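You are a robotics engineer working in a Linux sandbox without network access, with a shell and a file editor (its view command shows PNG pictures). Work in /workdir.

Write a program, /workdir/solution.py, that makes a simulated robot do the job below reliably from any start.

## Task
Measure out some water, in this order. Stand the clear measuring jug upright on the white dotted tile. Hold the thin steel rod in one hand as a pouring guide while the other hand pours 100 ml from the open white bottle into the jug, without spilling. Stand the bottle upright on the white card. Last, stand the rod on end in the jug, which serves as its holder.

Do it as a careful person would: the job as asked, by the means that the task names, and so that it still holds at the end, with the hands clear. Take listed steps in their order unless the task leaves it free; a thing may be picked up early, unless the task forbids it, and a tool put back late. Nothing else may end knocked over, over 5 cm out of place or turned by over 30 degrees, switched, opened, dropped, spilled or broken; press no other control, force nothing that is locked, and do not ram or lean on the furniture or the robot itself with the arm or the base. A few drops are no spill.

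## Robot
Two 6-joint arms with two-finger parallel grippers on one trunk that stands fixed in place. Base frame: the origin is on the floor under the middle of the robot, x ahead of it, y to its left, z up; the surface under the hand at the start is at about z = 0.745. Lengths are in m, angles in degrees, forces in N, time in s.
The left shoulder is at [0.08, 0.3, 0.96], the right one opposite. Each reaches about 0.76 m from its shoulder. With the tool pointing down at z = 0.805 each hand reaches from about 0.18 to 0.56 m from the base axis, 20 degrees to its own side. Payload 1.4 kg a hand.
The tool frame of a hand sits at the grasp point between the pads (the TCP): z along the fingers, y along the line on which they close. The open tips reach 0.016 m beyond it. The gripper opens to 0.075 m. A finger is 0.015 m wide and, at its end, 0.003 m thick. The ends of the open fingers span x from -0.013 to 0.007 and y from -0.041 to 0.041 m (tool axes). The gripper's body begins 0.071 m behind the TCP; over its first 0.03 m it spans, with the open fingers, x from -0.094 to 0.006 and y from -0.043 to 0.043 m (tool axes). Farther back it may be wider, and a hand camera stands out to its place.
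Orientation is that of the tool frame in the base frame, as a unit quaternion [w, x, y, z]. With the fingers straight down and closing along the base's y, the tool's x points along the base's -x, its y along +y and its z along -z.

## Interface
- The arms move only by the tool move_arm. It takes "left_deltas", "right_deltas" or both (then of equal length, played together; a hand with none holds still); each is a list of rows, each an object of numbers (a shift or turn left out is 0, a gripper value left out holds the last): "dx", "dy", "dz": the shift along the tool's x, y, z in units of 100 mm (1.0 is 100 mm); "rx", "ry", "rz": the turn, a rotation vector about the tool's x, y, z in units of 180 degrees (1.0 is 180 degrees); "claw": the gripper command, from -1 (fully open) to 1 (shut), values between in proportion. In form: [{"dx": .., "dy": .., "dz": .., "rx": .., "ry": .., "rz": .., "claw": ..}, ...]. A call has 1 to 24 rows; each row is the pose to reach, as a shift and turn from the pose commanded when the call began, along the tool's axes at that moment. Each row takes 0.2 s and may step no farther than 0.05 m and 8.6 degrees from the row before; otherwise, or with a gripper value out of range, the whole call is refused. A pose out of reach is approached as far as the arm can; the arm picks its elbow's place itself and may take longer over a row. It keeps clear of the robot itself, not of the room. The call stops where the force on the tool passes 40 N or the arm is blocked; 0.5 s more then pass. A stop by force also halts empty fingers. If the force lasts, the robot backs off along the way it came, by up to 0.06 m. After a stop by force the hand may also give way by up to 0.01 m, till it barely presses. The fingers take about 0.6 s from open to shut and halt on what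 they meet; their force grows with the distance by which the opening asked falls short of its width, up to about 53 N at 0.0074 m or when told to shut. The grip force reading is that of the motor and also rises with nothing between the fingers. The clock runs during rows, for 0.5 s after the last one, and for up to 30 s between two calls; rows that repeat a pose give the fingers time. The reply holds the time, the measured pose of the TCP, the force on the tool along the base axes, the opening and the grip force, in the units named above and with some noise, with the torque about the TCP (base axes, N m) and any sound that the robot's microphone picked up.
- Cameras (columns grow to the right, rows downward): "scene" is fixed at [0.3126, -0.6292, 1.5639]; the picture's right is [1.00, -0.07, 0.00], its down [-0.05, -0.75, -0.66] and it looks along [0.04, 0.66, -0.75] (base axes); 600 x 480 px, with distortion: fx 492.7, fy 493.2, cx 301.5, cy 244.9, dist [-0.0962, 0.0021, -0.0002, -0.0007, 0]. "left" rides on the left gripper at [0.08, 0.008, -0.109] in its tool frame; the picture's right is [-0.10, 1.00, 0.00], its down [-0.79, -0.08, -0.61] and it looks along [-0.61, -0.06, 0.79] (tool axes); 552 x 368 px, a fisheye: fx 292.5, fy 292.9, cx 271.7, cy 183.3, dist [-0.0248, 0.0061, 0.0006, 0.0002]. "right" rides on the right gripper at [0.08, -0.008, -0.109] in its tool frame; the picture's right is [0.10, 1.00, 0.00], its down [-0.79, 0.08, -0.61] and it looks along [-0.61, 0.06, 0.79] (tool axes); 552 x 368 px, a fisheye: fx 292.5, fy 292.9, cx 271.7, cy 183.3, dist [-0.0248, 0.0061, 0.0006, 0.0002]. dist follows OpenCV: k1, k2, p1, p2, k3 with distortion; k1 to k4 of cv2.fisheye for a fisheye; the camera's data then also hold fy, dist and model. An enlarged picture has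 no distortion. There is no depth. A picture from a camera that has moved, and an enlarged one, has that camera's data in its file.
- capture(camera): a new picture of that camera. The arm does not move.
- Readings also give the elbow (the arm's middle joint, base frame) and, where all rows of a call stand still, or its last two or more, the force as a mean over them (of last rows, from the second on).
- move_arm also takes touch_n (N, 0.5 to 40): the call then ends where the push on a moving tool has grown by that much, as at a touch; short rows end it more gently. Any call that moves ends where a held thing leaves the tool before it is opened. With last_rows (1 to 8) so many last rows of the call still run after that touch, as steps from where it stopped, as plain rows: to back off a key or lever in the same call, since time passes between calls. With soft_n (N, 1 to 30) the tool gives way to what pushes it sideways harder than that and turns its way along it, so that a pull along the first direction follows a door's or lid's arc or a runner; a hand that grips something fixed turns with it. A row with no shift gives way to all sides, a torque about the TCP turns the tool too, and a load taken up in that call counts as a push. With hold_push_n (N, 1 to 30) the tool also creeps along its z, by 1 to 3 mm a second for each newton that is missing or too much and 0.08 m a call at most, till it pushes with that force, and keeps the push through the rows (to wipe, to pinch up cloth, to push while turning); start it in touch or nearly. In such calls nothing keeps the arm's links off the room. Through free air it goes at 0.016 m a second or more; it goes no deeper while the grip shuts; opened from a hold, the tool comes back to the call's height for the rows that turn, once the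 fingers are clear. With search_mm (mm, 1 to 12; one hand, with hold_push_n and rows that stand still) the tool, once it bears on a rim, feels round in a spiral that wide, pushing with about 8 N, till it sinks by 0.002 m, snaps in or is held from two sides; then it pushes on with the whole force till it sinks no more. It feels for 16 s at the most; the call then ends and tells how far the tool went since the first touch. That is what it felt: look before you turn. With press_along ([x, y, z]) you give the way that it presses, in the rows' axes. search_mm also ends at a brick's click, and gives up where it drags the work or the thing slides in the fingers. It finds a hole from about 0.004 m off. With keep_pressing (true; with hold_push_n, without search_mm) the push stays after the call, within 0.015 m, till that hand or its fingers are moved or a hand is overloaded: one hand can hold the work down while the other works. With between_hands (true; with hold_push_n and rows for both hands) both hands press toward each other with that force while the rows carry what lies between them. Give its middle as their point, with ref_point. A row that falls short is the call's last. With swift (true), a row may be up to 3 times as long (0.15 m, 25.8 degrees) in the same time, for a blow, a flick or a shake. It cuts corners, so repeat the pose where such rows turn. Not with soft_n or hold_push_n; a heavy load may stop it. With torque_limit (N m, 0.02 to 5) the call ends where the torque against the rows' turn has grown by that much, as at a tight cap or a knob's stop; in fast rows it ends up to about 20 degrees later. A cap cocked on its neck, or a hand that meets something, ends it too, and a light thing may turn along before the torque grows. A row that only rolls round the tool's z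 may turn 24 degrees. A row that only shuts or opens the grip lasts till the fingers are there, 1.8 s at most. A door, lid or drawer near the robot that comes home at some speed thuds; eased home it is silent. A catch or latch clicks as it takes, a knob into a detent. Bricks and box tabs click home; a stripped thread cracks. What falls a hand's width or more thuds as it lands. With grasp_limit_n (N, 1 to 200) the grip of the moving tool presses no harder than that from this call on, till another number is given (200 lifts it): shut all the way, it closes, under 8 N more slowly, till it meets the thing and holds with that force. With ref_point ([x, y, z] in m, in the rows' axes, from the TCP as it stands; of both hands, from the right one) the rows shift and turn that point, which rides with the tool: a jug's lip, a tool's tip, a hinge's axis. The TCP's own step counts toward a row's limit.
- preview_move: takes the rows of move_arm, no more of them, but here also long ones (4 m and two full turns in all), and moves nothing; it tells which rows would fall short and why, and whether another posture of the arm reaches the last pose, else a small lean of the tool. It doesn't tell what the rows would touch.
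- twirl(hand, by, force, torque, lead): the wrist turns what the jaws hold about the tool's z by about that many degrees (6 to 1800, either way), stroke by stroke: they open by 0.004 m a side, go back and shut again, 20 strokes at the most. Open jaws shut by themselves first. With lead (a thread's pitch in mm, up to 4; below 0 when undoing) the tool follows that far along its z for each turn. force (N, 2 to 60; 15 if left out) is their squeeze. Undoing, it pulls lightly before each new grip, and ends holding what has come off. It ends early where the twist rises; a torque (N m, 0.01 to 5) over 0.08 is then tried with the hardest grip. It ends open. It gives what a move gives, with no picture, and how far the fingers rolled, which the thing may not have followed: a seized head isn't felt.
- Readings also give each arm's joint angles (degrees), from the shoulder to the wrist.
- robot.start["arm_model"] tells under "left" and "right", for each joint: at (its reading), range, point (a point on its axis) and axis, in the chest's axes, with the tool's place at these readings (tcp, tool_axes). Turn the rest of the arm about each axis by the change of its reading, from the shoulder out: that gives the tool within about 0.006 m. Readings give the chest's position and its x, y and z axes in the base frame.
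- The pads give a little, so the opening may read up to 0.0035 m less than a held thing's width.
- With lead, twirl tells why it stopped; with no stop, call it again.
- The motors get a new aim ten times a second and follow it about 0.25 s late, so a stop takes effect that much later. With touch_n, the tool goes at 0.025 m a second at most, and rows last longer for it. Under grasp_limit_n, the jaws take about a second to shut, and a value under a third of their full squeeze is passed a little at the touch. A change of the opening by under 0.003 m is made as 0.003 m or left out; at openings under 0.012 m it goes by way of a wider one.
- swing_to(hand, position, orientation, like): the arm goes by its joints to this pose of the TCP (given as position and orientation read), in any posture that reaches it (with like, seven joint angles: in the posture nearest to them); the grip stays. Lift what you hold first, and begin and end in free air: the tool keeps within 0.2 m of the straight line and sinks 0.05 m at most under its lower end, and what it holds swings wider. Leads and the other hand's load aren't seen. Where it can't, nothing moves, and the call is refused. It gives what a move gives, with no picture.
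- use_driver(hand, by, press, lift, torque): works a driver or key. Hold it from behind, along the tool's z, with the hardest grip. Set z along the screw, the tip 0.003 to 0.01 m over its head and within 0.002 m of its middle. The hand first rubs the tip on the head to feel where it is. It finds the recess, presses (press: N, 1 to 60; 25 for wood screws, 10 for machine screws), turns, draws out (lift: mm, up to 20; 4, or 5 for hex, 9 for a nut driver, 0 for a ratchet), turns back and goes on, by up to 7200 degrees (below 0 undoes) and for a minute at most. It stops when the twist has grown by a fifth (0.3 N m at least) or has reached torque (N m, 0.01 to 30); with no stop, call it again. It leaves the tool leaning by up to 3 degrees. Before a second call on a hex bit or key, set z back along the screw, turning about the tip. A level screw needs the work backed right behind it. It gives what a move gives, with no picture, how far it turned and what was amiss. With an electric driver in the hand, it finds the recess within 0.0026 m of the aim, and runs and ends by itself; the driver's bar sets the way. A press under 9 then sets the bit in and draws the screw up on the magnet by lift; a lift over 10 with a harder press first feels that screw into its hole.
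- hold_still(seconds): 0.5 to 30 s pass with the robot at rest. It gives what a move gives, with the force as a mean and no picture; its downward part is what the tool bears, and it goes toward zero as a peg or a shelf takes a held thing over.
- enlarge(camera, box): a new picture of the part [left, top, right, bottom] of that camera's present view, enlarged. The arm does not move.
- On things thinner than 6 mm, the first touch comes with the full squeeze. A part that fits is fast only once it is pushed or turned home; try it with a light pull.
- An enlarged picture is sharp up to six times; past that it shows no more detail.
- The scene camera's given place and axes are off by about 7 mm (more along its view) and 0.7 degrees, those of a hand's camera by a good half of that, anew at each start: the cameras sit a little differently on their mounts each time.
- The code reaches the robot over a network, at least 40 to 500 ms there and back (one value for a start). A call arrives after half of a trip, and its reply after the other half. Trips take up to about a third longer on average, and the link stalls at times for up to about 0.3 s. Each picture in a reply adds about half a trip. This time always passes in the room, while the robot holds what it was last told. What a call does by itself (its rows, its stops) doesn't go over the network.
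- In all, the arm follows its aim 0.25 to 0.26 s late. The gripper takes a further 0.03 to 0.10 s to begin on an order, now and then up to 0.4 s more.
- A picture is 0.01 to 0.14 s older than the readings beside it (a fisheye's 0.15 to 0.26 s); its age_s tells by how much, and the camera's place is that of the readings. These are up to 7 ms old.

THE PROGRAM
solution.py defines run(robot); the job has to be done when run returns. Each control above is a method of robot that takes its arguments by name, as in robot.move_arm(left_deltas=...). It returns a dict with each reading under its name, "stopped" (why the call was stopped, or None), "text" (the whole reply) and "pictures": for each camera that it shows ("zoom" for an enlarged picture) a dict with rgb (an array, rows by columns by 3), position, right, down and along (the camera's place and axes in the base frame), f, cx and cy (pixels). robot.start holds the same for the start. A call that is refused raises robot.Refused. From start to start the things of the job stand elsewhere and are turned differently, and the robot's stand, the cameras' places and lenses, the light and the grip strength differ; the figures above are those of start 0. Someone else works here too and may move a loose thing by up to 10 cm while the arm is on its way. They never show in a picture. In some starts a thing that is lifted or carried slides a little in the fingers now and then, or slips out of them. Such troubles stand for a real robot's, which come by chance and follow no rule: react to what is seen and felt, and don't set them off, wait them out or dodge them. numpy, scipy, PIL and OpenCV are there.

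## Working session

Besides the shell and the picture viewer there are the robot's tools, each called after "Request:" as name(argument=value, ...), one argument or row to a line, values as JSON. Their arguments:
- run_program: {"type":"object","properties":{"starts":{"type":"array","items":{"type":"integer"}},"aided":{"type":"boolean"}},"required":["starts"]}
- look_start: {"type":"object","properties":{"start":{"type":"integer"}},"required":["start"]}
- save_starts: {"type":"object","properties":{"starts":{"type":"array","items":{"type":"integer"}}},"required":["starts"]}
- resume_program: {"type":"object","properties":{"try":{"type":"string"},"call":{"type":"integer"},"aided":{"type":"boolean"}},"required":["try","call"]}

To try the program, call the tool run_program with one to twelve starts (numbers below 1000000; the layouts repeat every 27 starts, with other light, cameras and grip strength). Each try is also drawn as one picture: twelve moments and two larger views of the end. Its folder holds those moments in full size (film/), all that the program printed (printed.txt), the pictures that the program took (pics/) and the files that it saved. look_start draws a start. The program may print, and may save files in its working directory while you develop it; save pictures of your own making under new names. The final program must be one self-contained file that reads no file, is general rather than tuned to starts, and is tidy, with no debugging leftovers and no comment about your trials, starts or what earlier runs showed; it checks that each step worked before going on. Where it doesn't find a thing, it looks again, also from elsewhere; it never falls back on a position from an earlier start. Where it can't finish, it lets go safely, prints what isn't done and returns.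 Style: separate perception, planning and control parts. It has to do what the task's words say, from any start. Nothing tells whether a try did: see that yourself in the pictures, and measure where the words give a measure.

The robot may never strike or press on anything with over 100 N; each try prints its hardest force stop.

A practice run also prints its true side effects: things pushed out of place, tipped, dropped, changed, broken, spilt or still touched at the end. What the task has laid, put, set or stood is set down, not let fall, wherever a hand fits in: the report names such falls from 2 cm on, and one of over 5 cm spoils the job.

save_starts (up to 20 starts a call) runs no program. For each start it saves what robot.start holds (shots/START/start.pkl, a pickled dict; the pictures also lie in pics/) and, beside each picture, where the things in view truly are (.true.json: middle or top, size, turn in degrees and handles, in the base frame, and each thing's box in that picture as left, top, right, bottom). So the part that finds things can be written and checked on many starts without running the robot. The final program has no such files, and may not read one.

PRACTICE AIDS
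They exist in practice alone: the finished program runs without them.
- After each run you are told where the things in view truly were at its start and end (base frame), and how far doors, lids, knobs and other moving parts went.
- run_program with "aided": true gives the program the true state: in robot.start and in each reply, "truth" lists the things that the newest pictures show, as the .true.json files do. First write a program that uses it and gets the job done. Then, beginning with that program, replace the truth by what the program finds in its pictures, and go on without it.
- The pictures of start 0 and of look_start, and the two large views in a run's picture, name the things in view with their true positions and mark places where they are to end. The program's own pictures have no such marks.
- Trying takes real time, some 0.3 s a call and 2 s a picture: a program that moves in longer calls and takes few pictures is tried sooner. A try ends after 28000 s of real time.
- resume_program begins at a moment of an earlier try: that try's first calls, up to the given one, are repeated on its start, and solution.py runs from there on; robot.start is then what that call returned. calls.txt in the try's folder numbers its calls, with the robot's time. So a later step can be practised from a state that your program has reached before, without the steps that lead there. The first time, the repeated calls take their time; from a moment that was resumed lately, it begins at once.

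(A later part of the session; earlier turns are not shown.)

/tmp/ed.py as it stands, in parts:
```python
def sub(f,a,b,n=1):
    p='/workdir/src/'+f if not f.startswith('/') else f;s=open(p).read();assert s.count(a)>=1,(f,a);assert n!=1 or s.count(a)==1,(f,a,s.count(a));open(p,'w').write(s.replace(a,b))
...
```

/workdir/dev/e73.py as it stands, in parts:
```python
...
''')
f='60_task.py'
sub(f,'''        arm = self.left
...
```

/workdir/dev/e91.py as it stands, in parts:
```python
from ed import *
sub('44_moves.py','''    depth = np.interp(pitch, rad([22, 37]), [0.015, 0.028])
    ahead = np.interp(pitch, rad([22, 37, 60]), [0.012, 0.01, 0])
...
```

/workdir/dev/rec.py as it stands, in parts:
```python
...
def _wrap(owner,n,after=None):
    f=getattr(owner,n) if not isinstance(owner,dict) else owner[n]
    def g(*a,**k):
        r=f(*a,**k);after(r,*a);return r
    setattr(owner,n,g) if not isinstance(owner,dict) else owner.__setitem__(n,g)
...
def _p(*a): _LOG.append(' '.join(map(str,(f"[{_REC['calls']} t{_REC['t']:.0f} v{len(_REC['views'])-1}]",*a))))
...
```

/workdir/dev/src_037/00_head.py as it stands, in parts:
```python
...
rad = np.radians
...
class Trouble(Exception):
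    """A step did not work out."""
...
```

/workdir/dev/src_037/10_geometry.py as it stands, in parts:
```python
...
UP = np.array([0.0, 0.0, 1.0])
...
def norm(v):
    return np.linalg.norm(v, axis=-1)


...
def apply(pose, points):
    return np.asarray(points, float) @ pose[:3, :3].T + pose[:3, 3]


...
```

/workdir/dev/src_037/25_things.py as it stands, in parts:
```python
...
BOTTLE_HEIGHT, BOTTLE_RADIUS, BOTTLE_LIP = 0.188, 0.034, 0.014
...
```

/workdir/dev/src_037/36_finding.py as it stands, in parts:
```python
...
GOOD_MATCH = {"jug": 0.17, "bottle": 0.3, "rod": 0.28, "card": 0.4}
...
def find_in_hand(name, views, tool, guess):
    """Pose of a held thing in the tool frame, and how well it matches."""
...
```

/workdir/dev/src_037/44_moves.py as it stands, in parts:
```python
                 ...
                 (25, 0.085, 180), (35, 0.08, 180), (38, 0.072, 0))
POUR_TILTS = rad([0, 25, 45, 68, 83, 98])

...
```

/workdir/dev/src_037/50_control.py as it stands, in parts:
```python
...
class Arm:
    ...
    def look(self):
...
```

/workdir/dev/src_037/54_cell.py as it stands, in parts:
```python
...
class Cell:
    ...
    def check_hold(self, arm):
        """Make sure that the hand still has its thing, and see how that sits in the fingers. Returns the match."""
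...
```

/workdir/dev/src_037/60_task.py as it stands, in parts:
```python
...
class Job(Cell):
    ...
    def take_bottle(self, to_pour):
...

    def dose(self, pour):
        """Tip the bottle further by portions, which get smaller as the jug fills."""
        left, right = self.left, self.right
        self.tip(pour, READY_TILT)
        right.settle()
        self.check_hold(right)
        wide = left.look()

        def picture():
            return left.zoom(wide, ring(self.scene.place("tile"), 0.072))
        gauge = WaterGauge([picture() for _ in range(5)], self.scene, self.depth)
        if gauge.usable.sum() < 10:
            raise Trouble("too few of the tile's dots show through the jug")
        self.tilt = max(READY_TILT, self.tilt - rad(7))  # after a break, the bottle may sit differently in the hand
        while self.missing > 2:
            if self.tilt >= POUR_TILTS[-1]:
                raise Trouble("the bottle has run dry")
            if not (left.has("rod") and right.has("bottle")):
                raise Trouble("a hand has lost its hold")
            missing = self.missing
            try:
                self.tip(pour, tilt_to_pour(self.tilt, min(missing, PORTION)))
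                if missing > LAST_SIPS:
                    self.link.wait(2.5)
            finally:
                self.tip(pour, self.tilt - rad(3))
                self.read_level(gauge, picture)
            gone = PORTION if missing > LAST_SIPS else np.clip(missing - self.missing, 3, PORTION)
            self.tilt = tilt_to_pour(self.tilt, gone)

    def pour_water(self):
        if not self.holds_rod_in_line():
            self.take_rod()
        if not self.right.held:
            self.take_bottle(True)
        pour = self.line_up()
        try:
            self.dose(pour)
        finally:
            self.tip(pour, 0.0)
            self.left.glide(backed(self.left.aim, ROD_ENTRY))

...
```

View /workdir/dev/a.png

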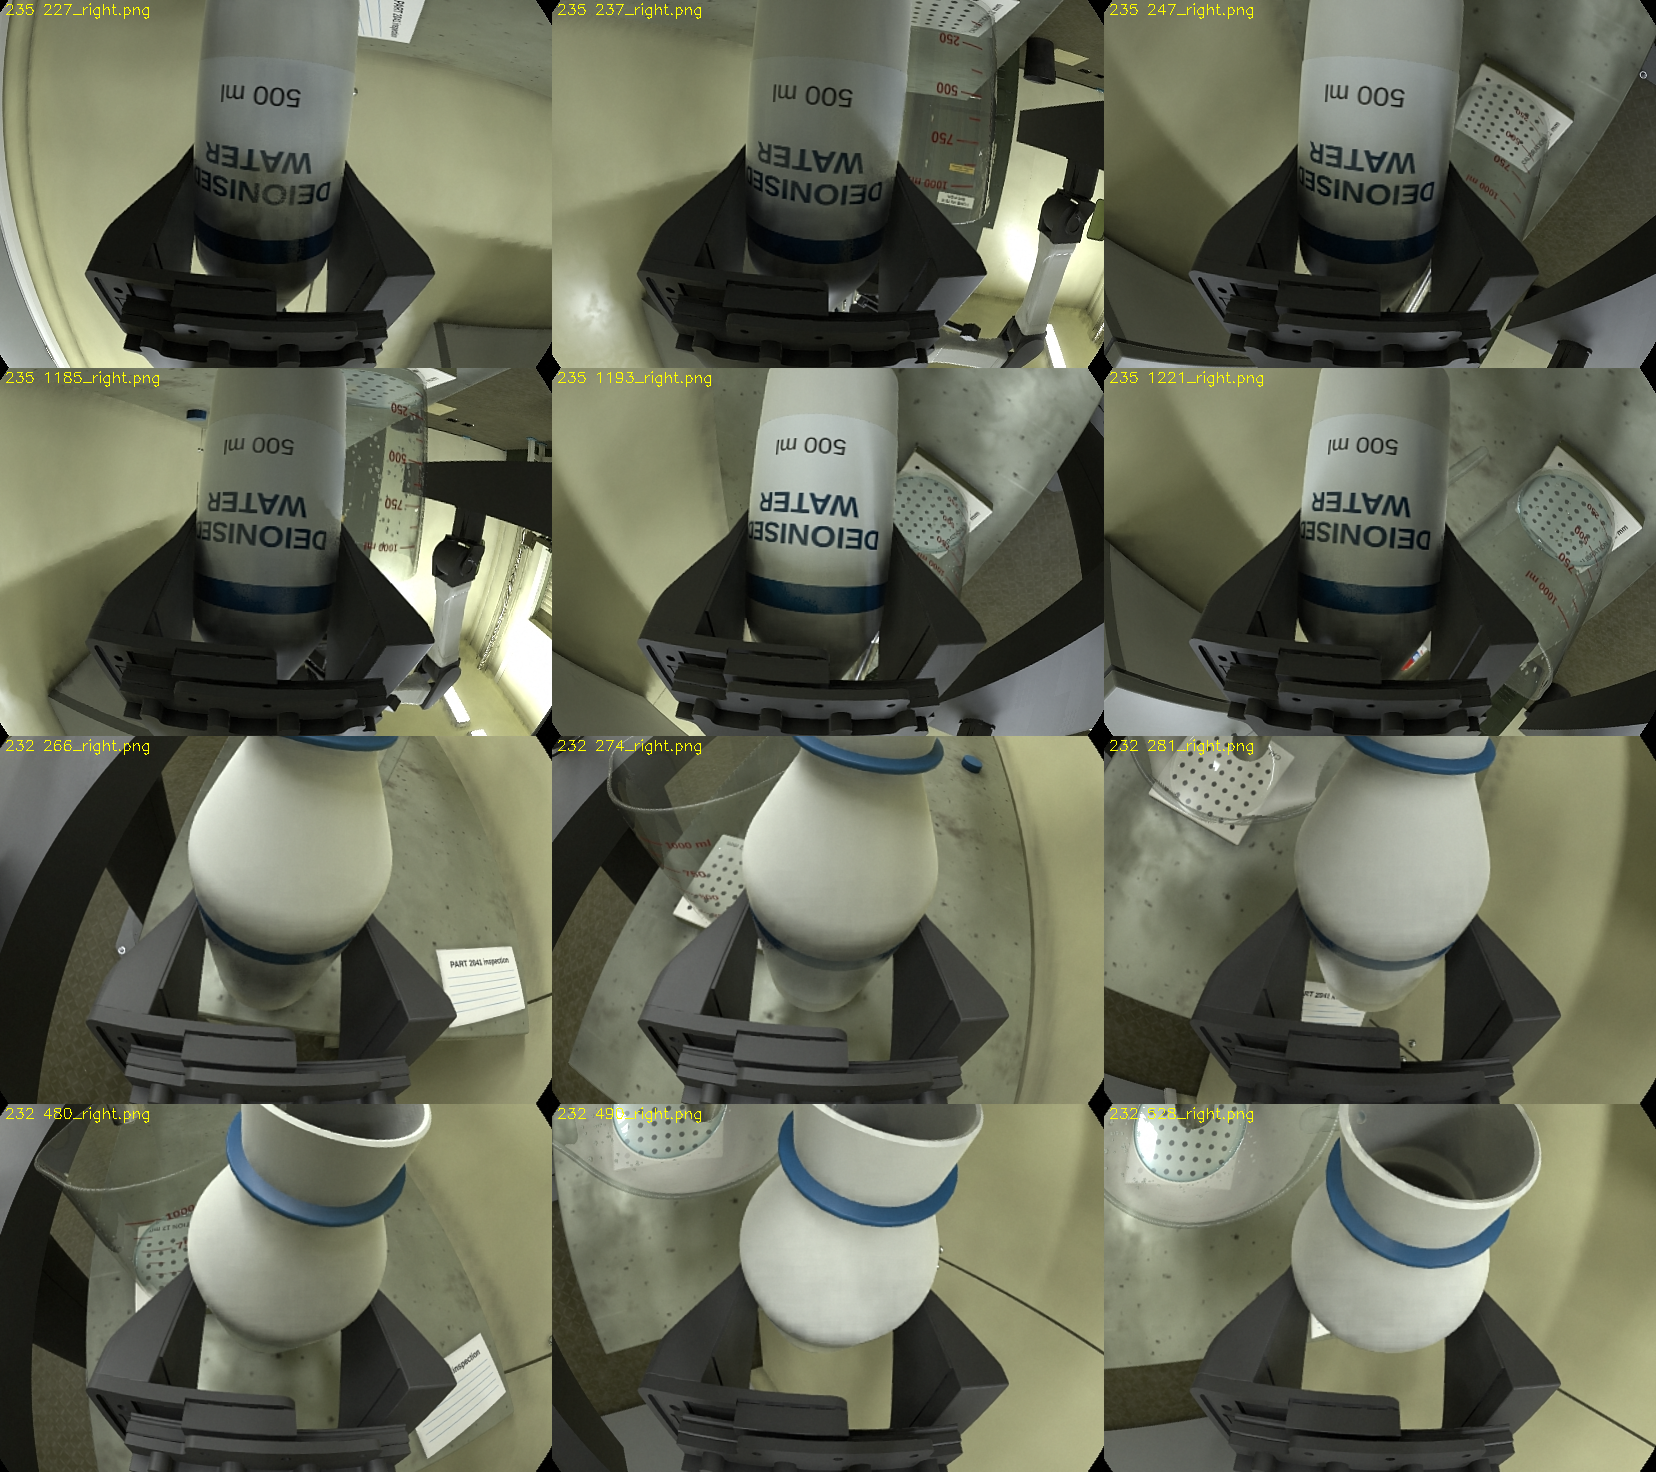

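```bash
cd /workdir/dev; export OMP_NUM_THREADS=1 OPENBLAS_NUM_THREADS=1; cat > e92.py <<'E'
from ed import *
sub('44_moves.py','POUR_TILTS = rad([0, 25, 45, 68, 83, 98])','POUR_TILTS = rad([0, 25, 45, 68, 80, 92, 103])')
sub('60_task.py','''    def dose(self, pour):
''','''    def lip_has_moved(self):
        """Whether the bottle has slid or swung in the fingers so far that the water would miss the rod."""
        arm = self.right
        view = arm.look()
        in_hand, match = find_in_hand("bottle", [view], view.tool, arm.in_hand)
        moved = apply(in_hand, BOTTLE_HEIGHT * UP) - apply(arm.in_hand, BOTTLE_HEIGHT * UP)
        return match > 0.7 * GOOD_MATCH["bottle"] and norm(moved) > 0.008

    def dose(self, pour):
''')
sub('60_task.py','''                raise Trouble("a hand has lost its hold")
''','''                raise Trouble("a hand has lost its hold")
            if self.lip_has_moved() and self.lip_has_moved():
                raise Trouble("the bottle has slid in the fingers")
''')
sub('60_task.py','''        if not self.right.held:
            self.take_bottle(True)
        pour''','''        if self.right.held:
            self.check_hold(self.right)
        else:
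            self.take_bottle(True)
        pour''')
E
python e92.py; cat >> rec.py <<'E'
_wrap(_G,'find_in_hand',lambda r,n,v,tool,g:n=='bottle' and _p('   lip',((apply(r[0],BOTTLE_HEIGHT*UP)-apply(g,BOTTLE_HEIGHT*UP))*1e3).round(1),f'{norm(apply(r[0],BOTTLE_HEIGHT*UP)-apply(g,BOTTLE_HEIGHT*UP))*1e3:.1f}'))
E
(python plan4.py $(seq 0 13) > o1.txt & python plan4.py $(seq 14 26) > o2.txt; wait); cat o1.txt o2.txt; cd ..; ./mk.sh exp/weigh.py
```

```text
0 l grasp#0 25 dn n8 bearing 120 slant 42 inc 22 room 0.015 entry 0.021 way 1 card 2.0 1 rest lean 11/21 gap 0.014 6.7s
1 l shift 0.12 grasp#0 25 dn n8 bearing 150 slant 42 inc 18 room 0.019 entry 0.026 way 1 card 2.0 1 rest lean 11/11 gap 0.014 7.9s
2 l grasp#0 25 dn n8 bearing 130 slant 42 inc 21 room 0.021 entry 0.026 way 2 card 2.0 1 rest lean 11/21 gap 0.014 3.8s
3 l shift 0.09 grasp#0 25 dn n8 bearing 150 slant 42 inc 18 room 0.023 entry 0.029 way 1 card 1.9 1 rest lean 11/11 gap 0.014 7.4s
4 l shift 0.03 grasp#0 25 up n8 bearing 120 slant 34 inc 18 room 0.012 entry 0.016 way 1 card 2.0 1 rest lean 11/11 gap 0.014 6.8s
5 r shift 0.03 grasp#0 25 dn n8 bearing 140 slant 42 inc 18 room 0.023 entry 0.029 way 1 card 2.0 1 rest lean 11/11 gap 0.014 6.8s
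6 l grasp#0 25 dn n8 bearing 140 slant 42 inc 21 room 0.021 entry 0.026 way 2 card 2.0 1 rest lean 11/31 gap 0.014 5.1s
7 l shift 0.02 grasp#0 25 dn n8 bearing 120 slant 42 inc 21 room 0.021 entry 0.025 way 1 card 2.0 1 rest lean 11/41 gap 0.014 8.2s
8 l grasp#0 25 dn n8 bearing 130 slant 42 inc 21 room 0.021 entry 0.026 way 1 card 1.9 1 rest lean 11/31 gap 0.014 2.9s
9 r grasp#0 25 dn n8 bearing 140 slant 42 inc 18 room 0.016 entry 0.013 way 1 card 2.0 1 rest lean 11/31 gap 0.014 4.4s
10 l shift 0.06 grasp#0 25 dn n8 bearing 140 slant 42 inc 22 room 0.023 entry 0.029 way 1 card 2.0 1 rest lean 11/11 gap 0.014 5.9s
11 l grasp#0 25 dn n8 bearing 120 slant 42 inc 21 room 0.021 entry 0.026 way 1 card 2.0 1 rest lean 11/21 gap 0.014 3.5s
12 l shift 0.07 grasp#0 25 up n8 bearing 160 slant 18 inc 17 room 0.016 entry 0.011 way 2 card 2.0 1 rest lean 11/41 gap 0.014 7.0s
13 l shift 0.06 grasp#0 25 dn n8 bearing 140 slant 42 inc 18 room 0.021 entry 0.019 way 3 card 2.0 1 rest lean 11/41 gap 0.014 6.2s
14 l grasp#0 25 dn n8 bearing 150 slant 42 inc 22 room 0.023 entry 0.030 way 1 card 1.9 1 rest lean 11/41 gap 0.014 6.9s
15 l shift 0.19 grasp#0 25 dn n8 bearing 140 slant 42 inc 21 room 0.007 entry 0.014 way 1 card 2.0 1 rest lean 11/11 gap 0.014 9.9s
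16 r shift 0.04 grasp#0 25 up n8 bearing 110 slant 42 inc 19 room 0.007 entry 0.013 way 1 card 2.0 1 rest lean 11/11 gap 0.014 9.2s
17 l grasp#0 20 dn n8 bearing 130 slant 42 inc 21 room 0.007 entry 0.012 way 1 card 1.6 2 rest lean 11/21 gap 0.014 3.4s
18 l shift 0.07 grasp#0 25 dn n8 bearing 140 slant 42 inc 21 room 0.007 entry 0.009 way 2 card 2.0 1 rest lean 11/21 gap 0.014 7.9s
19 l grasp#0 25 dn n8 bearing 130 slant 42 inc 22 room 0.015 entry 0.021 way 1 card 2.0 1 rest lean 11/11 gap 0.014 6.7s
20 l shift 0.04 grasp#0 25 dn n8 bearing 130 slant 42 inc 23 room 0.007 entry 0.014 way 1 card 2.0 1 rest lean 11/41 gap 0.014 9.0s
21 l grasp#0 25 dn n7 bearing 130 slant 42 inc 21 room 0.008 entry 0.012 way 1 card 2.0 1 rest lean 15/25 gap 0.021 4.1s
22 l grasp#0 25 dn n8 bearing 150 slant 42 inc 21 room 0.007 entry 0.014 way 1 card 2.0 1 rest lean 11/21 gap 0.014 7.9s
23 l grasp#0 25 dn n8 bearing 130 slant 42 inc 22 room 0.015 entry 0.021 way 1 card 1.5 2 rest lean 11/11 gap 0.014 6.2s
24 l shift 0.03 grasp#0 25 dn n8 bearing 130 slant 42 inc 21 room 0.021 entry 0.026 way 2 card 2.0 1 rest lean 11/11 gap 0.014 9.9s
25 l shift 0.07 grasp#0 25 dn n8 bearing 140 slant 42 inc 21 room 0.007 entry 0.014 way 1 card 2.0 1 rest lean 11/11 gap 0.014 9.8s
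26 l grasp#0 25 dn n8 bearing 120 slant 42 inc 21 room 0.021 entry 0.026 way 1 card 2.0 1 rest lean 11/31 gap 0.014 5.4s
```

```bash
cd /workdir && ls && wc -l src/*.py && md5sum solution.py && ls runs | tail -20
```

```text
dev
exp
mk.sh
pics
runs
shots
solution.py
src
start0
    25 src/00_head.py
   117 src/10_geometry.py
   140 src/20_model.py
   103 src/25_things.py
    99 src/30_views.py
   108 src/32_tile.py
    95 src/34_outlines.py
   243 src/36_finding.py
   205 src/38_water.py
   261 src/40_planning.py
   300 src/44_moves.py
   186 src/50_control.py
   333 src/54_cell.py
   354 src/60_task.py
  2569 total
cdc1bc90155b2d4c42432c3757e2315a  solution.py
032_start230
033_start224
034_start224
035_start224
036_start109
036_start111
036_start112
036_start116
036_start134
036_start164
036_start171
036_start179
037_start231
037_start232
037_start233
037_start234
037_start235
037_start236
037_start237
037_start238
```

```bash
cd /workdir && cat src/60_task.py
```

```text
# ======================================================================================
# The job
# ======================================================================================

WANTED = 100.0  # millilitres
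PORTION = 20.0  # more than this at a time would splash
LAST_SIPS = 40.0  # for the last millilitres the bottle is tipped only for a moment at a time
READY_TILT = rad(50)  # no water runs yet
TRIES = 8


class Job(Cell):
    def __init__(self, robot):
        super().__init__(robot)
        self.depth = 0.0  # of the water in the jug
        self.tilt = READY_TILT  # the bottle can be tipped this far before more water runs
        self.bearings = []  # of the pours that have been begun
        self.steps = {self.get_bearings: "finding the things",
                      self.stand_jug: "standing the jug on the tile",
                      self.pour_water: "pouring the water along the rod",
                      self.stand_bottle: "standing the bottle on the card",
                      self.stand_rod: "standing the rod in the jug"}
        self.done = set()

    def work(self):
        """Do the steps in their order, each till it has worked or has gone wrong too often."""
        failures, troubled = dict.fromkeys(self.steps, 0), False
        while len(self.done) < len(self.steps) and max(failures.values()) < TRIES:
            step = next(step for step in self.steps if step not in self.done)
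            try:
                if troubled:
                    self.recover()
                troubled = False
                step()
                self.done.add(step)
            except SETBACKS as trouble:
                print(f"Trouble in {self.steps[step]}: {trouble}.")
                failures[step] += 1
                troubled = True

    def finish(self):
        """Put down whatever is still in hand, and tell what is not done."""
        for arm in self.arms[::-1] * 2:
            try:
                self.recover()
                if arm.held:
                    self.put_back(arm)
                self.park(arm)
            except SETBACKS as trouble:
                print(f"Trouble in clearing the {arm.name} hand: {trouble}.")
        for step, words in self.steps.items():
            if step not in self.done:
                print(f"Not done: {words}.")
        print(f"The jug holds about {jug_volume(self.depth):.0f} ml.")

    # ---------------------------------------------------------------- the jug

    def plan_jug(self):
        """The arm that is to move the jug, and its grasp."""
        jug, tile = self.scene["jug"], self.scene.place("tile")
        plans = [(plan_jug_grasp(self.space(arm, ["jug"], alone=True), jug, tile), arm) for arm in self.arms]
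        plans = [(plan[0] + 0.3 * (arm is self.left), arm, plan[1]) for plan, arm in plans if plan]
        if not plans:
            raise Trouble("neither hand can take the jug to the tile")
        return max(plans, key=lambda plan: plan[0])[1:]

    def take_jug(self):
        self.locate("jug", self.nearest(self.scene.place("jug")))
        arm, grasp = self.plan_jug()
        self.park(self.other(arm))
        self.take(arm, "jug", self.scene["jug"] @ grasp)
        self.lift(arm)
        return arm

    def jug_off_tile(self):
        return norm(self.scene.place("jug") - self.scene.place("tile"))

    def stand_jug(self):
        for arm in self.arms:
            if arm.held and not (arm.held == "jug" and self.plan_carry(arm, self.scene.place("tile"))):
                self.put_back(arm)
                self.park(arm)
        arm = next((arm for arm in self.arms if arm.held), None) or self.take_jug()
        helper, place = self.other(arm), self.scene.place("tile")
        pose = self.carry(arm, place)
        self.locate_tile(helper)
        if norm(self.scene.place("tile") - place) > 0.008:
            raise Trouble("the tile has been moved")
        self.check_hold(arm)
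        self.set_down(arm, pose)
        self.locate("jug", arm)
        self.park(arm)
        if self.jug_off_tile() > 0.012:
            raise Trouble("the jug does not stand in the middle of the tile")

    def check_jug(self, arm):
        """Make sure that the jug still stands on the tile."""
        self.locate("jug", arm)
        if self.jug_off_tile() > 0.018:
            self.done.discard(self.stand_jug)
            raise Trouble("the jug no longer stands on the tile")

    # ---------------------------------------------------------------- the pouring

    def take_rod(self):
        """Pick the rod up so that it points along the fingers."""
        arm, helper = self.left, self.right
        if helper.held:
            self.put_back(helper)
            self.park(helper)
        for _ in range(3):
            self.locate("rod", arm)
            tools = plan_rod_raising(self.space(arm, ["rod"]), self.scene["rod"])
            if tools is not None:
                break
            self.shift_rod()
        else:
            raise Trouble("there is no room to raise the rod")
        self.take(arm, "rod", tools[0])
        arm.grip(0, LIGHT_GRIP)
        self.link.wait(1)
        arm.in_hand = ROD_IN_LINE
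        arm.glide(*tools[1:], step=0.012, swing=rad(4))
        arm.settle(0.002, 2)
        arm.grip(0)
        self.lift(arm)
        self.park(arm)
        if self.check_hold(arm) < 0.8 * GOOD_MATCH["rod"] or tilt_of(inverse(ROD_IN_LINE) @ arm.in_hand) > rad(20):
            self.put_back(arm)
            raise Trouble("the rod did not swing into line")

    def shift_rod(self):
        arm = self.left
        plan = plan_rod_shift(self.space(arm, ["rod"]), self.scene)
        if plan is None:
            raise Trouble("the rod cannot be picked up")
        pinch, tool, way = plan
        self.take(arm, "rod", pinch)
        self.lift(arm)
        arm.haul(*way)
        self.set_down(arm, raised(tool, 0.002) @ arm.in_hand)

    def holds_rod_in_line(self):
        if self.left.held and tilt_of(self.left.in_hand) < rad(120):
            self.put_back(self.left)
        return bool(self.left.held)

    def plan_pours(self, bottle_in_hand):
        guiding, pouring = (self.space(arm, ["bottle"], alone=True) for arm in self.arms)
        dots = apply(self.scene.dots(), TILE_DOTS)
        dots = dots[norm(dots - self.scene.place("jug")) < 0.04]
        return guided_pours(guiding, pouring, self.scene["jug"], bottle_in_hand, self.left.in_hand, dots)

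    def grasp_for_pouring(self, tools):
        """The first of these grasps that leaves a choice of pours however the bottle sags, or the next best."""
        best, most = None, 0
        for tool in tools:
            in_hand = inverse(tool) @ self.scene["bottle"]
            ways = sum(min(len(self.plan_pours(turn(Y, sag) @ in_hand)), 5) for sag in rad([-2.5, 2.5]))
            if ways > most:
                best, most = tool, ways
            if most == 10:
                break
        return best

    def take_bottle(self, to_pour):
        arm = self.right
        self.locate("card", arm)
        self.locate("bottle", arm)
        tools = bottle_grasps(self.space(arm, ["bottle"]), self.scene["bottle"], self.scene.place("card"))
        tool = self.grasp_for_pouring(tools) if to_pour else next(iter(tools), None)
        if tool is None:
            raise Trouble("there is no grasp of the bottle that would do")
        self.take(arm, "bottle", tool)
        self.lift(arm)
        self.check_hold(arm)

    def choose_pour(self):
        """A pour not yet tried if there is one, the guiding hand's pose, and the way by which the bottle gets there."""
        left, right = self.left, self.right
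        plans = sorted(self.plan_pours(right.in_hand), key=lambda plan: self.bearings.count(plan[0].bearing))
        for pour, turned, guide in plans:
            waiting = self.space(left).as_obstacle(left.model.solve(backed(guide, ROD_ENTRY)))
            space = self.space(right, alone=True).with_obstacles(waiting)
            way = space.level_way(right.aim, pour.bottle(0.0) @ inverse(turned))
            if way:
                right.in_hand = turned
                self.bearings.append(pour.bearing)
                return pour, guide, way
        self.put_back(right)
        raise Trouble("there is no way to pour")

    def line_up(self):
        """Bring the rod into the jug's mouth and the bottle beside the jug. Returns the pour."""
        left, right, jug = self.left, self.right, self.scene["jug"]
        pour, guide, way = self.choose_pour()
        ready = left.model.solve(backed(guide, ROD_ENTRY))
        self.go(left, ready)
        if not still_there("jug", [left.look()], self.scene):
            self.check_jug(left)
            if apart("jug", self.scene["jug"], jug) > 0.006:
                raise Trouble("the jug has been moved")
            self.go(left, ready)
        right.haul(*way)
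        self.check_hold(right)
        left.glide(guide)
        left.settle()
        left.relax()
        return pour

    @property
    def missing(self):
        return WANTED - jug_volume(self.depth)

    def tip(self, pour, tilt):
        arm = self.right
        start = tilt_of(arm.aim @ arm.in_hand)
        tilts = np.linspace(start, tilt, 2 + int(abs(tilt - start) / rad(3)))[1:]
        arm.glide(*pour.bottle(tilts) @ inverse(arm.in_hand), swing=rad(3))

    def read_level(self, gauge, picture):
        """Wait till the water in the jug is calm, and note its depth."""
        readings = []
        for count in range(11):
            self.link.wait(2)
            reading = gauge.measure(picture())
            if reading is not None:
                readings.append(reading)
                depth = gauge.level(readings, count < 8)
                if depth is not None:
                    self.depth = depth
                    return
        raise Trouble("the water's level is not to be seen")

    def lip_has_moved(self):
        """Whether the bottle has slid or swung in the fingers so far that the water would miss the rod."""
        arm = self.right
        view = arm.look()
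        in_hand, match = find_in_hand("bottle", [view], view.tool, arm.in_hand)
        moved = apply(in_hand, BOTTLE_HEIGHT * UP) - apply(arm.in_hand, BOTTLE_HEIGHT * UP)
        return match > 0.7 * GOOD_MATCH["bottle"] and norm(moved) > 0.008

    def dose(self, pour):
        """Tip the bottle further by portions, which get smaller as the jug fills."""
        left, right = self.left, self.right
        self.tip(pour, READY_TILT)
        right.settle()
        self.check_hold(right)
        wide = left.look()

        def picture():
            return left.zoom(wide, ring(self.scene.place("tile"), 0.072))

        gauge = WaterGauge([picture() for _ in range(5)], self.scene, self.depth)
        if gauge.usable.sum() < 10:
            raise Trouble("too few of the tile's dots show through the jug")
        self.tilt = max(READY_TILT, self.tilt - rad(7))  # after a break, the bottle may sit differently in the hand
        while self.missing > 2:
            if self.tilt >= POUR_TILTS[-1]:
                raise Trouble("the bottle has run dry")
            if not (left.has("rod") and right.has("bottle")):
                raise Trouble("a hand has lost its hold")
            if self.lip_has_moved() and self.lip_has_moved():
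                raise Trouble("the bottle has slid in the fingers")
            missing = self.missing
            try:
                self.tip(pour, tilt_to_pour(self.tilt, min(missing, PORTION)))
                if missing > LAST_SIPS:
                    self.link.wait(2.5)
            finally:
                self.tip(pour, self.tilt - rad(3))
                self.read_level(gauge, picture)
            gone = PORTION if missing > LAST_SIPS else np.clip(missing - self.missing, 3, PORTION)
            self.tilt = tilt_to_pour(self.tilt, gone)

    def pour_water(self):
        if not self.holds_rod_in_line():
            self.take_rod()
        if self.right.held:
            self.check_hold(self.right)
        else:
            self.take_bottle(True)
        pour = self.line_up()
        try:
            self.dose(pour)
        finally:
            self.tip(pour, 0.0)
            self.left.glide(backed(self.left.aim, ROD_ENTRY))

    # ---------------------------------------------------------------- the clearing up

    def bottle_stands_on_card(self):
        self.park(self.right)
        self.park(self.left)
        self.locate("bottle", self.right)
        self.locate("card", self.right)
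        return norm(apply(inverse(self.scene["card"]), self.scene.place("bottle"))[:2] / CARD_HALF) < 0.4

    def stand_bottle(self):
        arm = self.right
        if arm.held and not self.plan_carry(arm, self.scene.place("card")):
            self.put_back(arm)
        if not arm.held:
            if self.bottle_stands_on_card():
                return
            self.take_bottle(False)
        pose = self.carry(arm, self.scene.place("card"))
        self.check_hold(arm)
        self.set_down(arm, pose)
        if not self.bottle_stands_on_card():
            raise Trouble("the bottle does not stand on the card")

    def rod_stands_in_jug(self):
        views = []
        for arm in self.arms:
            views += self.observe(arm, "jug")
            self.park(arm)
        if not views:
            raise Trouble("there is no view into the jug")
        jug = refit("jug", views, self.scene["jug"], 0.005)[0]
        rod, match = find_rod_in_jug(views, jug)
        if match > ROD_IN_JUG_MATCH:
            self.scene.poses.update(jug=jug, rod=rod)
        return match > ROD_IN_JUG_MATCH

    def stand_rod(self):
        arm, helper = self.left, self.right
        if not self.holds_rod_in_line():
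            if apart("rod", self.scene["rod"], self.scene["jug"]) < 0.12 and self.rod_stands_in_jug():
                return
            self.take_rod()
        self.park(arm)
        self.check_jug(helper)
        self.park(helper)
        plan = plan_rod_rest(self.space(arm), self.scene["jug"], arm.in_hand)
        if plan is None:
            raise Trouble("there is no way to stand the rod in the jug")
        above, inside = np.array(plan) @ arm.in_hand
        self.go(arm, arm.model.solve(plan[0]))
        self.check_hold(arm)
        if apart("rod", plan[0] @ arm.in_hand, above) > 0.012:
            raise Trouble("the rod has slid in the fingers")
        arm.glide(above @ inverse(arm.in_hand))
        arm.settle()
        arm.glide(raised(inside, CARRY) @ inverse(arm.in_hand), step=0.012)
        self.set_down(arm, inside, ROD_RELEASE)
        if not self.rod_stands_in_jug():
            raise Trouble("the rod is not to be seen in the jug")


def run(robot):
    job = Job(robot)
    job.work()
    job.finish()
```

Request:
run_program(
  starts=[232,235,205,209,222,231],
  aided=true,
)

```text
start 232: the program ran to its end; ended at 1067 s after 615 calls; force stops 0; side effects: jug tipped; spilled 99 ml or g; extension bar is still touched; jug is still touched; something was spilt; picture: runs/039_start232/film.png
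truly, at the start (base frame, m): measuring jug middle [0.489, -0.075, 0.817], turned 0.0 degrees; calibration tile middle [0.301, -0.095, 0.753], turned 179.0 degrees; extension bar middle [0.383, 0.111, 0.754], turned -115.0 degrees; water bottle middle [0.299, -0.287, 0.839], turned -160.0 degrees; index card middle [0.53, -0.273, 0.746], turned 9.0 degrees; bottle cap middle [0.53, 0.27, 0.753], turned 0.0 degrees
truly, at the end (base frame, m): measuring jug middle [0.266, 1.023, 1.03], turned 57.0 degrees; calibration tile middle [0.301, -0.095, 0.753], turned 179.0 degrees; extension bar middle [0.299, 0.996, 1.05], turned -101.0 degrees; water bottle middle [0.531, -0.276, 0.841], turned 180.0 degrees; index card middle [0.531, -0.272, 0.746], turned 9.0 degrees
truly, parts that move: right wall cupboard door turns from 0 (shut) to 108 (open) degrees: 0 at the start, 0 to 0 on the way, 0 at the end; left wall cupboard door turns from 0 (shut) to 108 (open) degrees: 0 at the start, 0 to 0 on the way, 0 at the end
Trouble in pouring the water along the rod: move_arm: stopped in row 13 (left hand): the held thing left the tool; the commanded pose is now the measured one.
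The jug holds about 98 ml.
TRUTH AT END [('measuring jug', [0.315, -0.089, 0.833], 11.0, 0), ('calibration tile', [0.301, -0.095, 0.753], 179.0, 0), ('extension bar', [0.287, -0.064, 0.84], 111.0, 77), ('water bottle', [0.531, -0.276, 0.841], 180.0, 0), ('index card', [0.531, -0.272, 0.746], 9.0, 0), ('bottle cap', [0.53, 0.27, 0.753], 0.0, 0)]
emptied 114.77088497664896
real time 1548 cpu 158 calls 614 pictures 220 MB 511

start 235: the program ran to its end; ended at 1439 s after 749 calls; force stops 0; side effects: jug tipped; spilled 91 ml or g; jug is still touched; something was spilt; picture: runs/039_start235/film.png
truly, at the start (base frame, m): measuring jug middle [0.576, 0.16, 0.817], turned 47.0 degrees; calibration tile middle [0.336, 0.039, 0.753], turned -101.0 degrees; extension bar middle [0.345, 0.227, 0.754], turned 108.0 degrees; water bottle middle [0.41, -0.242, 0.839], turned -98.0 degrees; index card middle [0.519, -0.206, 0.746], turned 3.0 degrees; bottle cap middle [0.58, 0.32, 0.753], turned 0.0 degrees
truly, at the end (base frame, m): measuring jug middle [0.535, 0.947, 0.972], turned 148.0 degrees; calibration tile middle [0.336, 0.039, 0.753], turned -101.0 degrees; extension bar middle [0.441, 0.763, 0.752], turned -84.0 degrees; water bottle middle [0.521, -0.215, 0.841], turned 27.0 degrees; index card middle [0.519, -0.206, 0.746], turned 3.0 degrees; fire extinguisher middle [0.609, 1.199, 0.759], turned -90.0 degrees
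truly, parts that move: right wall cupboard door turns from 0 (shut) to 108 (open) degrees: 0 at the start, 0 to 0 on the way, 0 at the end
Trouble in pouring the water along the rod: the bottle has slid in the fingers.
Trouble in pouring the water along the rod: there is no way to pour.
The jug holds about 99 ml.
TRUTH AT END [('measuring jug', [0.355, 0.032, 0.833], -15.0, 0), ('calibration tile', [0.336, 0.039, 0.753], -101.0, 0), ('extension bar', [0.336, 0.068, 0.84], 99.0, 78), ('water bottle', [0.521, -0.215, 0.841], 27.0, 0), ('index card', [0.519, -0.206, 0.746], 3.0, 0), ('bottle cap', [0.58, 0.32, 0.753], 0.0, 0)]
emptied 116.56171623486574
real time 2302 cpu 235 calls 749 pictures 291 MB 537

start 205: the program ran to its end; ended at 1314 s after 631 calls; force stops 0; side effects: jug tipped; spilled 100 ml or g; extension bar is still touched; jug is still touched; something was spilt; picture: runs/039_start205/film.png
truly, at the start (base frame, m): measuring jug middle [0.489, -0.075, 0.817], turned 0.0 degrees; calibration tile middle [0.301, -0.095, 0.753], turned 179.0 degrees; extension bar middle [0.383, 0.111, 0.754], turned -115.0 degrees; water bottle middle [0.299, -0.287, 0.839], turned -160.0 degrees; index card middle [0.53, -0.273, 0.746], turned 9.0 degrees; bottle cap middle [0.53, 0.27, 0.753], turned 0.0 degrees
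truly, at the end (base frame, m): measuring jug middle [0.508, 0.931, 0.971], turned 57.0 degrees; calibration tile middle [0.301, -0.095, 0.753], turned 179.0 degrees; extension bar middle [0.532, 0.894, 0.998], turned -117.0 degrees; water bottle middle [0.529, -0.279, 0.841], turned -180.0 degrees; index card middle [0.529, -0.271, 0.746], turned 9.0 degrees; fire extinguisher middle [0.559, 1.149, 0.759], turned -90.0 degrees
truly, parts that move: right wall cupboard door turns from 0 (shut) to 108 (open) degrees: 0 at the start, 0 to 0 on the way, 0 at the end; left wall cupboard door turns from 0 (shut) to 108 (open) degrees: 0 at the start, 0 to 0 on the way, 0 at the end
Trouble in standing the jug on the tile: the jug is no longer where it was.
The jug holds about 99 ml.
TRUTH AT END [('measuring jug', [0.32, -0.092, 0.833], 1.0, 0), ('calibration tile', [0.301, -0.095, 0.753], 179.0, 0), ('extension bar', [0.291, -0.065, 0.84], 117.0, 76), ('water bottle', [0.529, -0.279, 0.841], -180.0, 0), ('index card', [0.529, -0.271, 0.746], 9.0, 0), ('bottle cap', [0.53, 0.27, 0.753], 0.0, 0)]
emptied 115.91102084374012
real time 1914 cpu 164 calls 631 pictures 238 MB 523

start 209: the program ran to its end; ended at 1099 s after 633 calls; force stops 0; side effects: jug tipped; spilled 100 ml or g; jug is still touched; something was spilt; picture: runs/039_start209/film.png
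truly, at the start (base frame, m): measuring jug middle [0.521, 0.211, 0.817], turned -119.0 degrees; calibration tile middle [0.345, 0.05, 0.753], turned 14.0 degrees; extension bar middle [0.283, 0.216, 0.754], turned -106.0 degrees; water bottle middle [0.289, -0.167, 0.839], turned -117.0 degrees; index card middle [0.521, -0.034, 0.746], turned 40.0 degrees; bottle cap middle [0.53, 0.37, 0.753], turned 0.0 degrees
truly, at the end (base frame, m): measuring jug middle [0.496, 0.9, 0.976], turned -32.0 degrees; calibration tile middle [0.345, 0.05, 0.753], turned 14.0 degrees; extension bar middle [0.361, 0.817, 0.754], turned -176.0 degrees; water bottle middle [0.522, -0.039, 0.841], turned -121.0 degrees; index card middle [0.523, -0.033, 0.746], turned 40.0 degrees
truly, parts that move: right wall cupboard door turns from 0 (shut) to 108 (open) degrees: 0 at the start, 0 to 0 on the way, 0 at the end
The jug holds about 99 ml.
TRUTH AT END [('measuring jug', [0.336, 0.046, 0.833], 178.0, 0), ('calibration tile', [0.345, 0.05, 0.753], 14.0, 0), ('extension bar', [0.322, 0.035, 0.84], -164.0, 76), ('water bottle', [0.522, -0.039, 0.841], -121.0, 0), ('index card', [0.523, -0.033, 0.746], 40.0, 0), ('bottle cap', [0.53, 0.37, 0.753], 0.0, 0)]
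emptied 121.12165147204043
real time 1640 cpu 160 calls 633 pictures 240 MB 521

start 222: the program ran to its end; ended at 1202 s after 736 calls; force stops 0; side effects: jug tipped; spilled 103 ml or g; jug is still touched; something was spilt; picture: runs/039_start222/film.png
truly, at the start (base frame, m): measuring jug middle [0.55, 0.135, 0.817], turned -111.0 degrees; calibration tile middle [0.452, -0.06, 0.753], turned 7.0 degrees; extension bar middle [0.41, 0.32, 0.754], turned 113.0 degrees; water bottle middle [0.436, -0.221, 0.839], turned 175.0 degrees; index card middle [0.642, -0.145, 0.746], turned 33.0 degrees; bottle cap middle [0.63, 0.32, 0.753], turned 0.0 degrees
truly, at the end (base frame, m): measuring jug middle [0.412, 0.163, 0.892], turned 51.0 degrees; calibration tile middle [0.452, -0.06, 0.753], turned 7.0 degrees; extension bar middle [0.39, 0.372, 0.751], turned 92.0 degrees; water bottle middle [0.643, -0.149, 0.841], turned -129.0 degrees; index card middle [0.643, -0.143, 0.746], turned 34.0 degrees; bottle cap middle [0.63, 0.32, 0.753], turned 0.0 degrees
truly, parts that move: right wall cupboard door turns from 0 (shut) to 108 (open) degrees: 0 at the start, 0 to 0 on the way, 0 at the end
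The jug holds about 100 ml.
TRUTH AT END [('measuring jug', [0.44, -0.064, 0.833], 178.0, 0), ('calibration tile', [0.452, -0.06, 0.753], 7.0, 0), ('extension bar', [0.425, -0.055, 0.84], 155.0, 76), ('water bottle', [0.643, -0.149, 0.841], -129.0, 0), ('index card', [0.643, -0.143, 0.746], 34.0, 0), ('bottle cap', [0.63, 0.32, 0.753], 0.0, 0)]
emptied 120.44018186926752
real time 1784 cpu 164 calls 736 pictures 296 MB 552

start 231: the program ran to its end; ended at 1005 s after 579 calls; force stops 0; side effects: jug is still touched; picture: runs/039_start231/film.png
truly, at the start (base frame, m): measuring jug middle [0.494, 0.113, 0.817], turned -108.0 degrees; calibration tile middle [0.335, 0.032, 0.753], turned -83.0 degrees; extension bar middle [0.223, 0.123, 0.754], turned -96.0 degrees; water bottle middle [0.327, -0.122, 0.839], turned 164.0 degrees; index card middle [0.512, -0.147, 0.746], turned -151.0 degrees; bottle cap middle [0.53, 0.37, 0.753], turned 0.0 degrees
truly, at the end (base frame, m): measuring jug middle [0.322, 0.033, 0.878], turned 172.0 degrees; calibration tile middle [0.335, 0.032, 0.753], turned -83.0 degrees; extension bar middle [0.313, 0.004, 0.883], turned -122.0 degrees; water bottle middle [0.512, -0.147, 0.841], turned -178.0 degrees; index card middle [0.512, -0.147, 0.746], turned -151.0 degrees
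truly, parts that move: right wall cupboard door turns from 0 (shut) to 108 (open) degrees: 0 at the start, 0 to 0 on the way, 0 at the end
Trouble in pouring the water along the rod: the rod has slid in the fingers.
The jug holds about 98 ml.
TRUTH AT END [('measuring jug', [0.321, 0.034, 0.833], 174.0, 0), ('calibration tile', [0.335, 0.032, 0.753], -83.0, 0), ('extension bar', [0.305, 0.025, 0.84], -175.0, 77), ('water bottle', [0.512, -0.147, 0.841], -178.0, 0), ('index card', [0.512, -0.147, 0.746], -151.0, 0), ('bottle cap', [0.53, 0.37, 0.753], 0.0, 0)]
real time 1484 cpu 162 calls 579 pictures 217 MB 530
```

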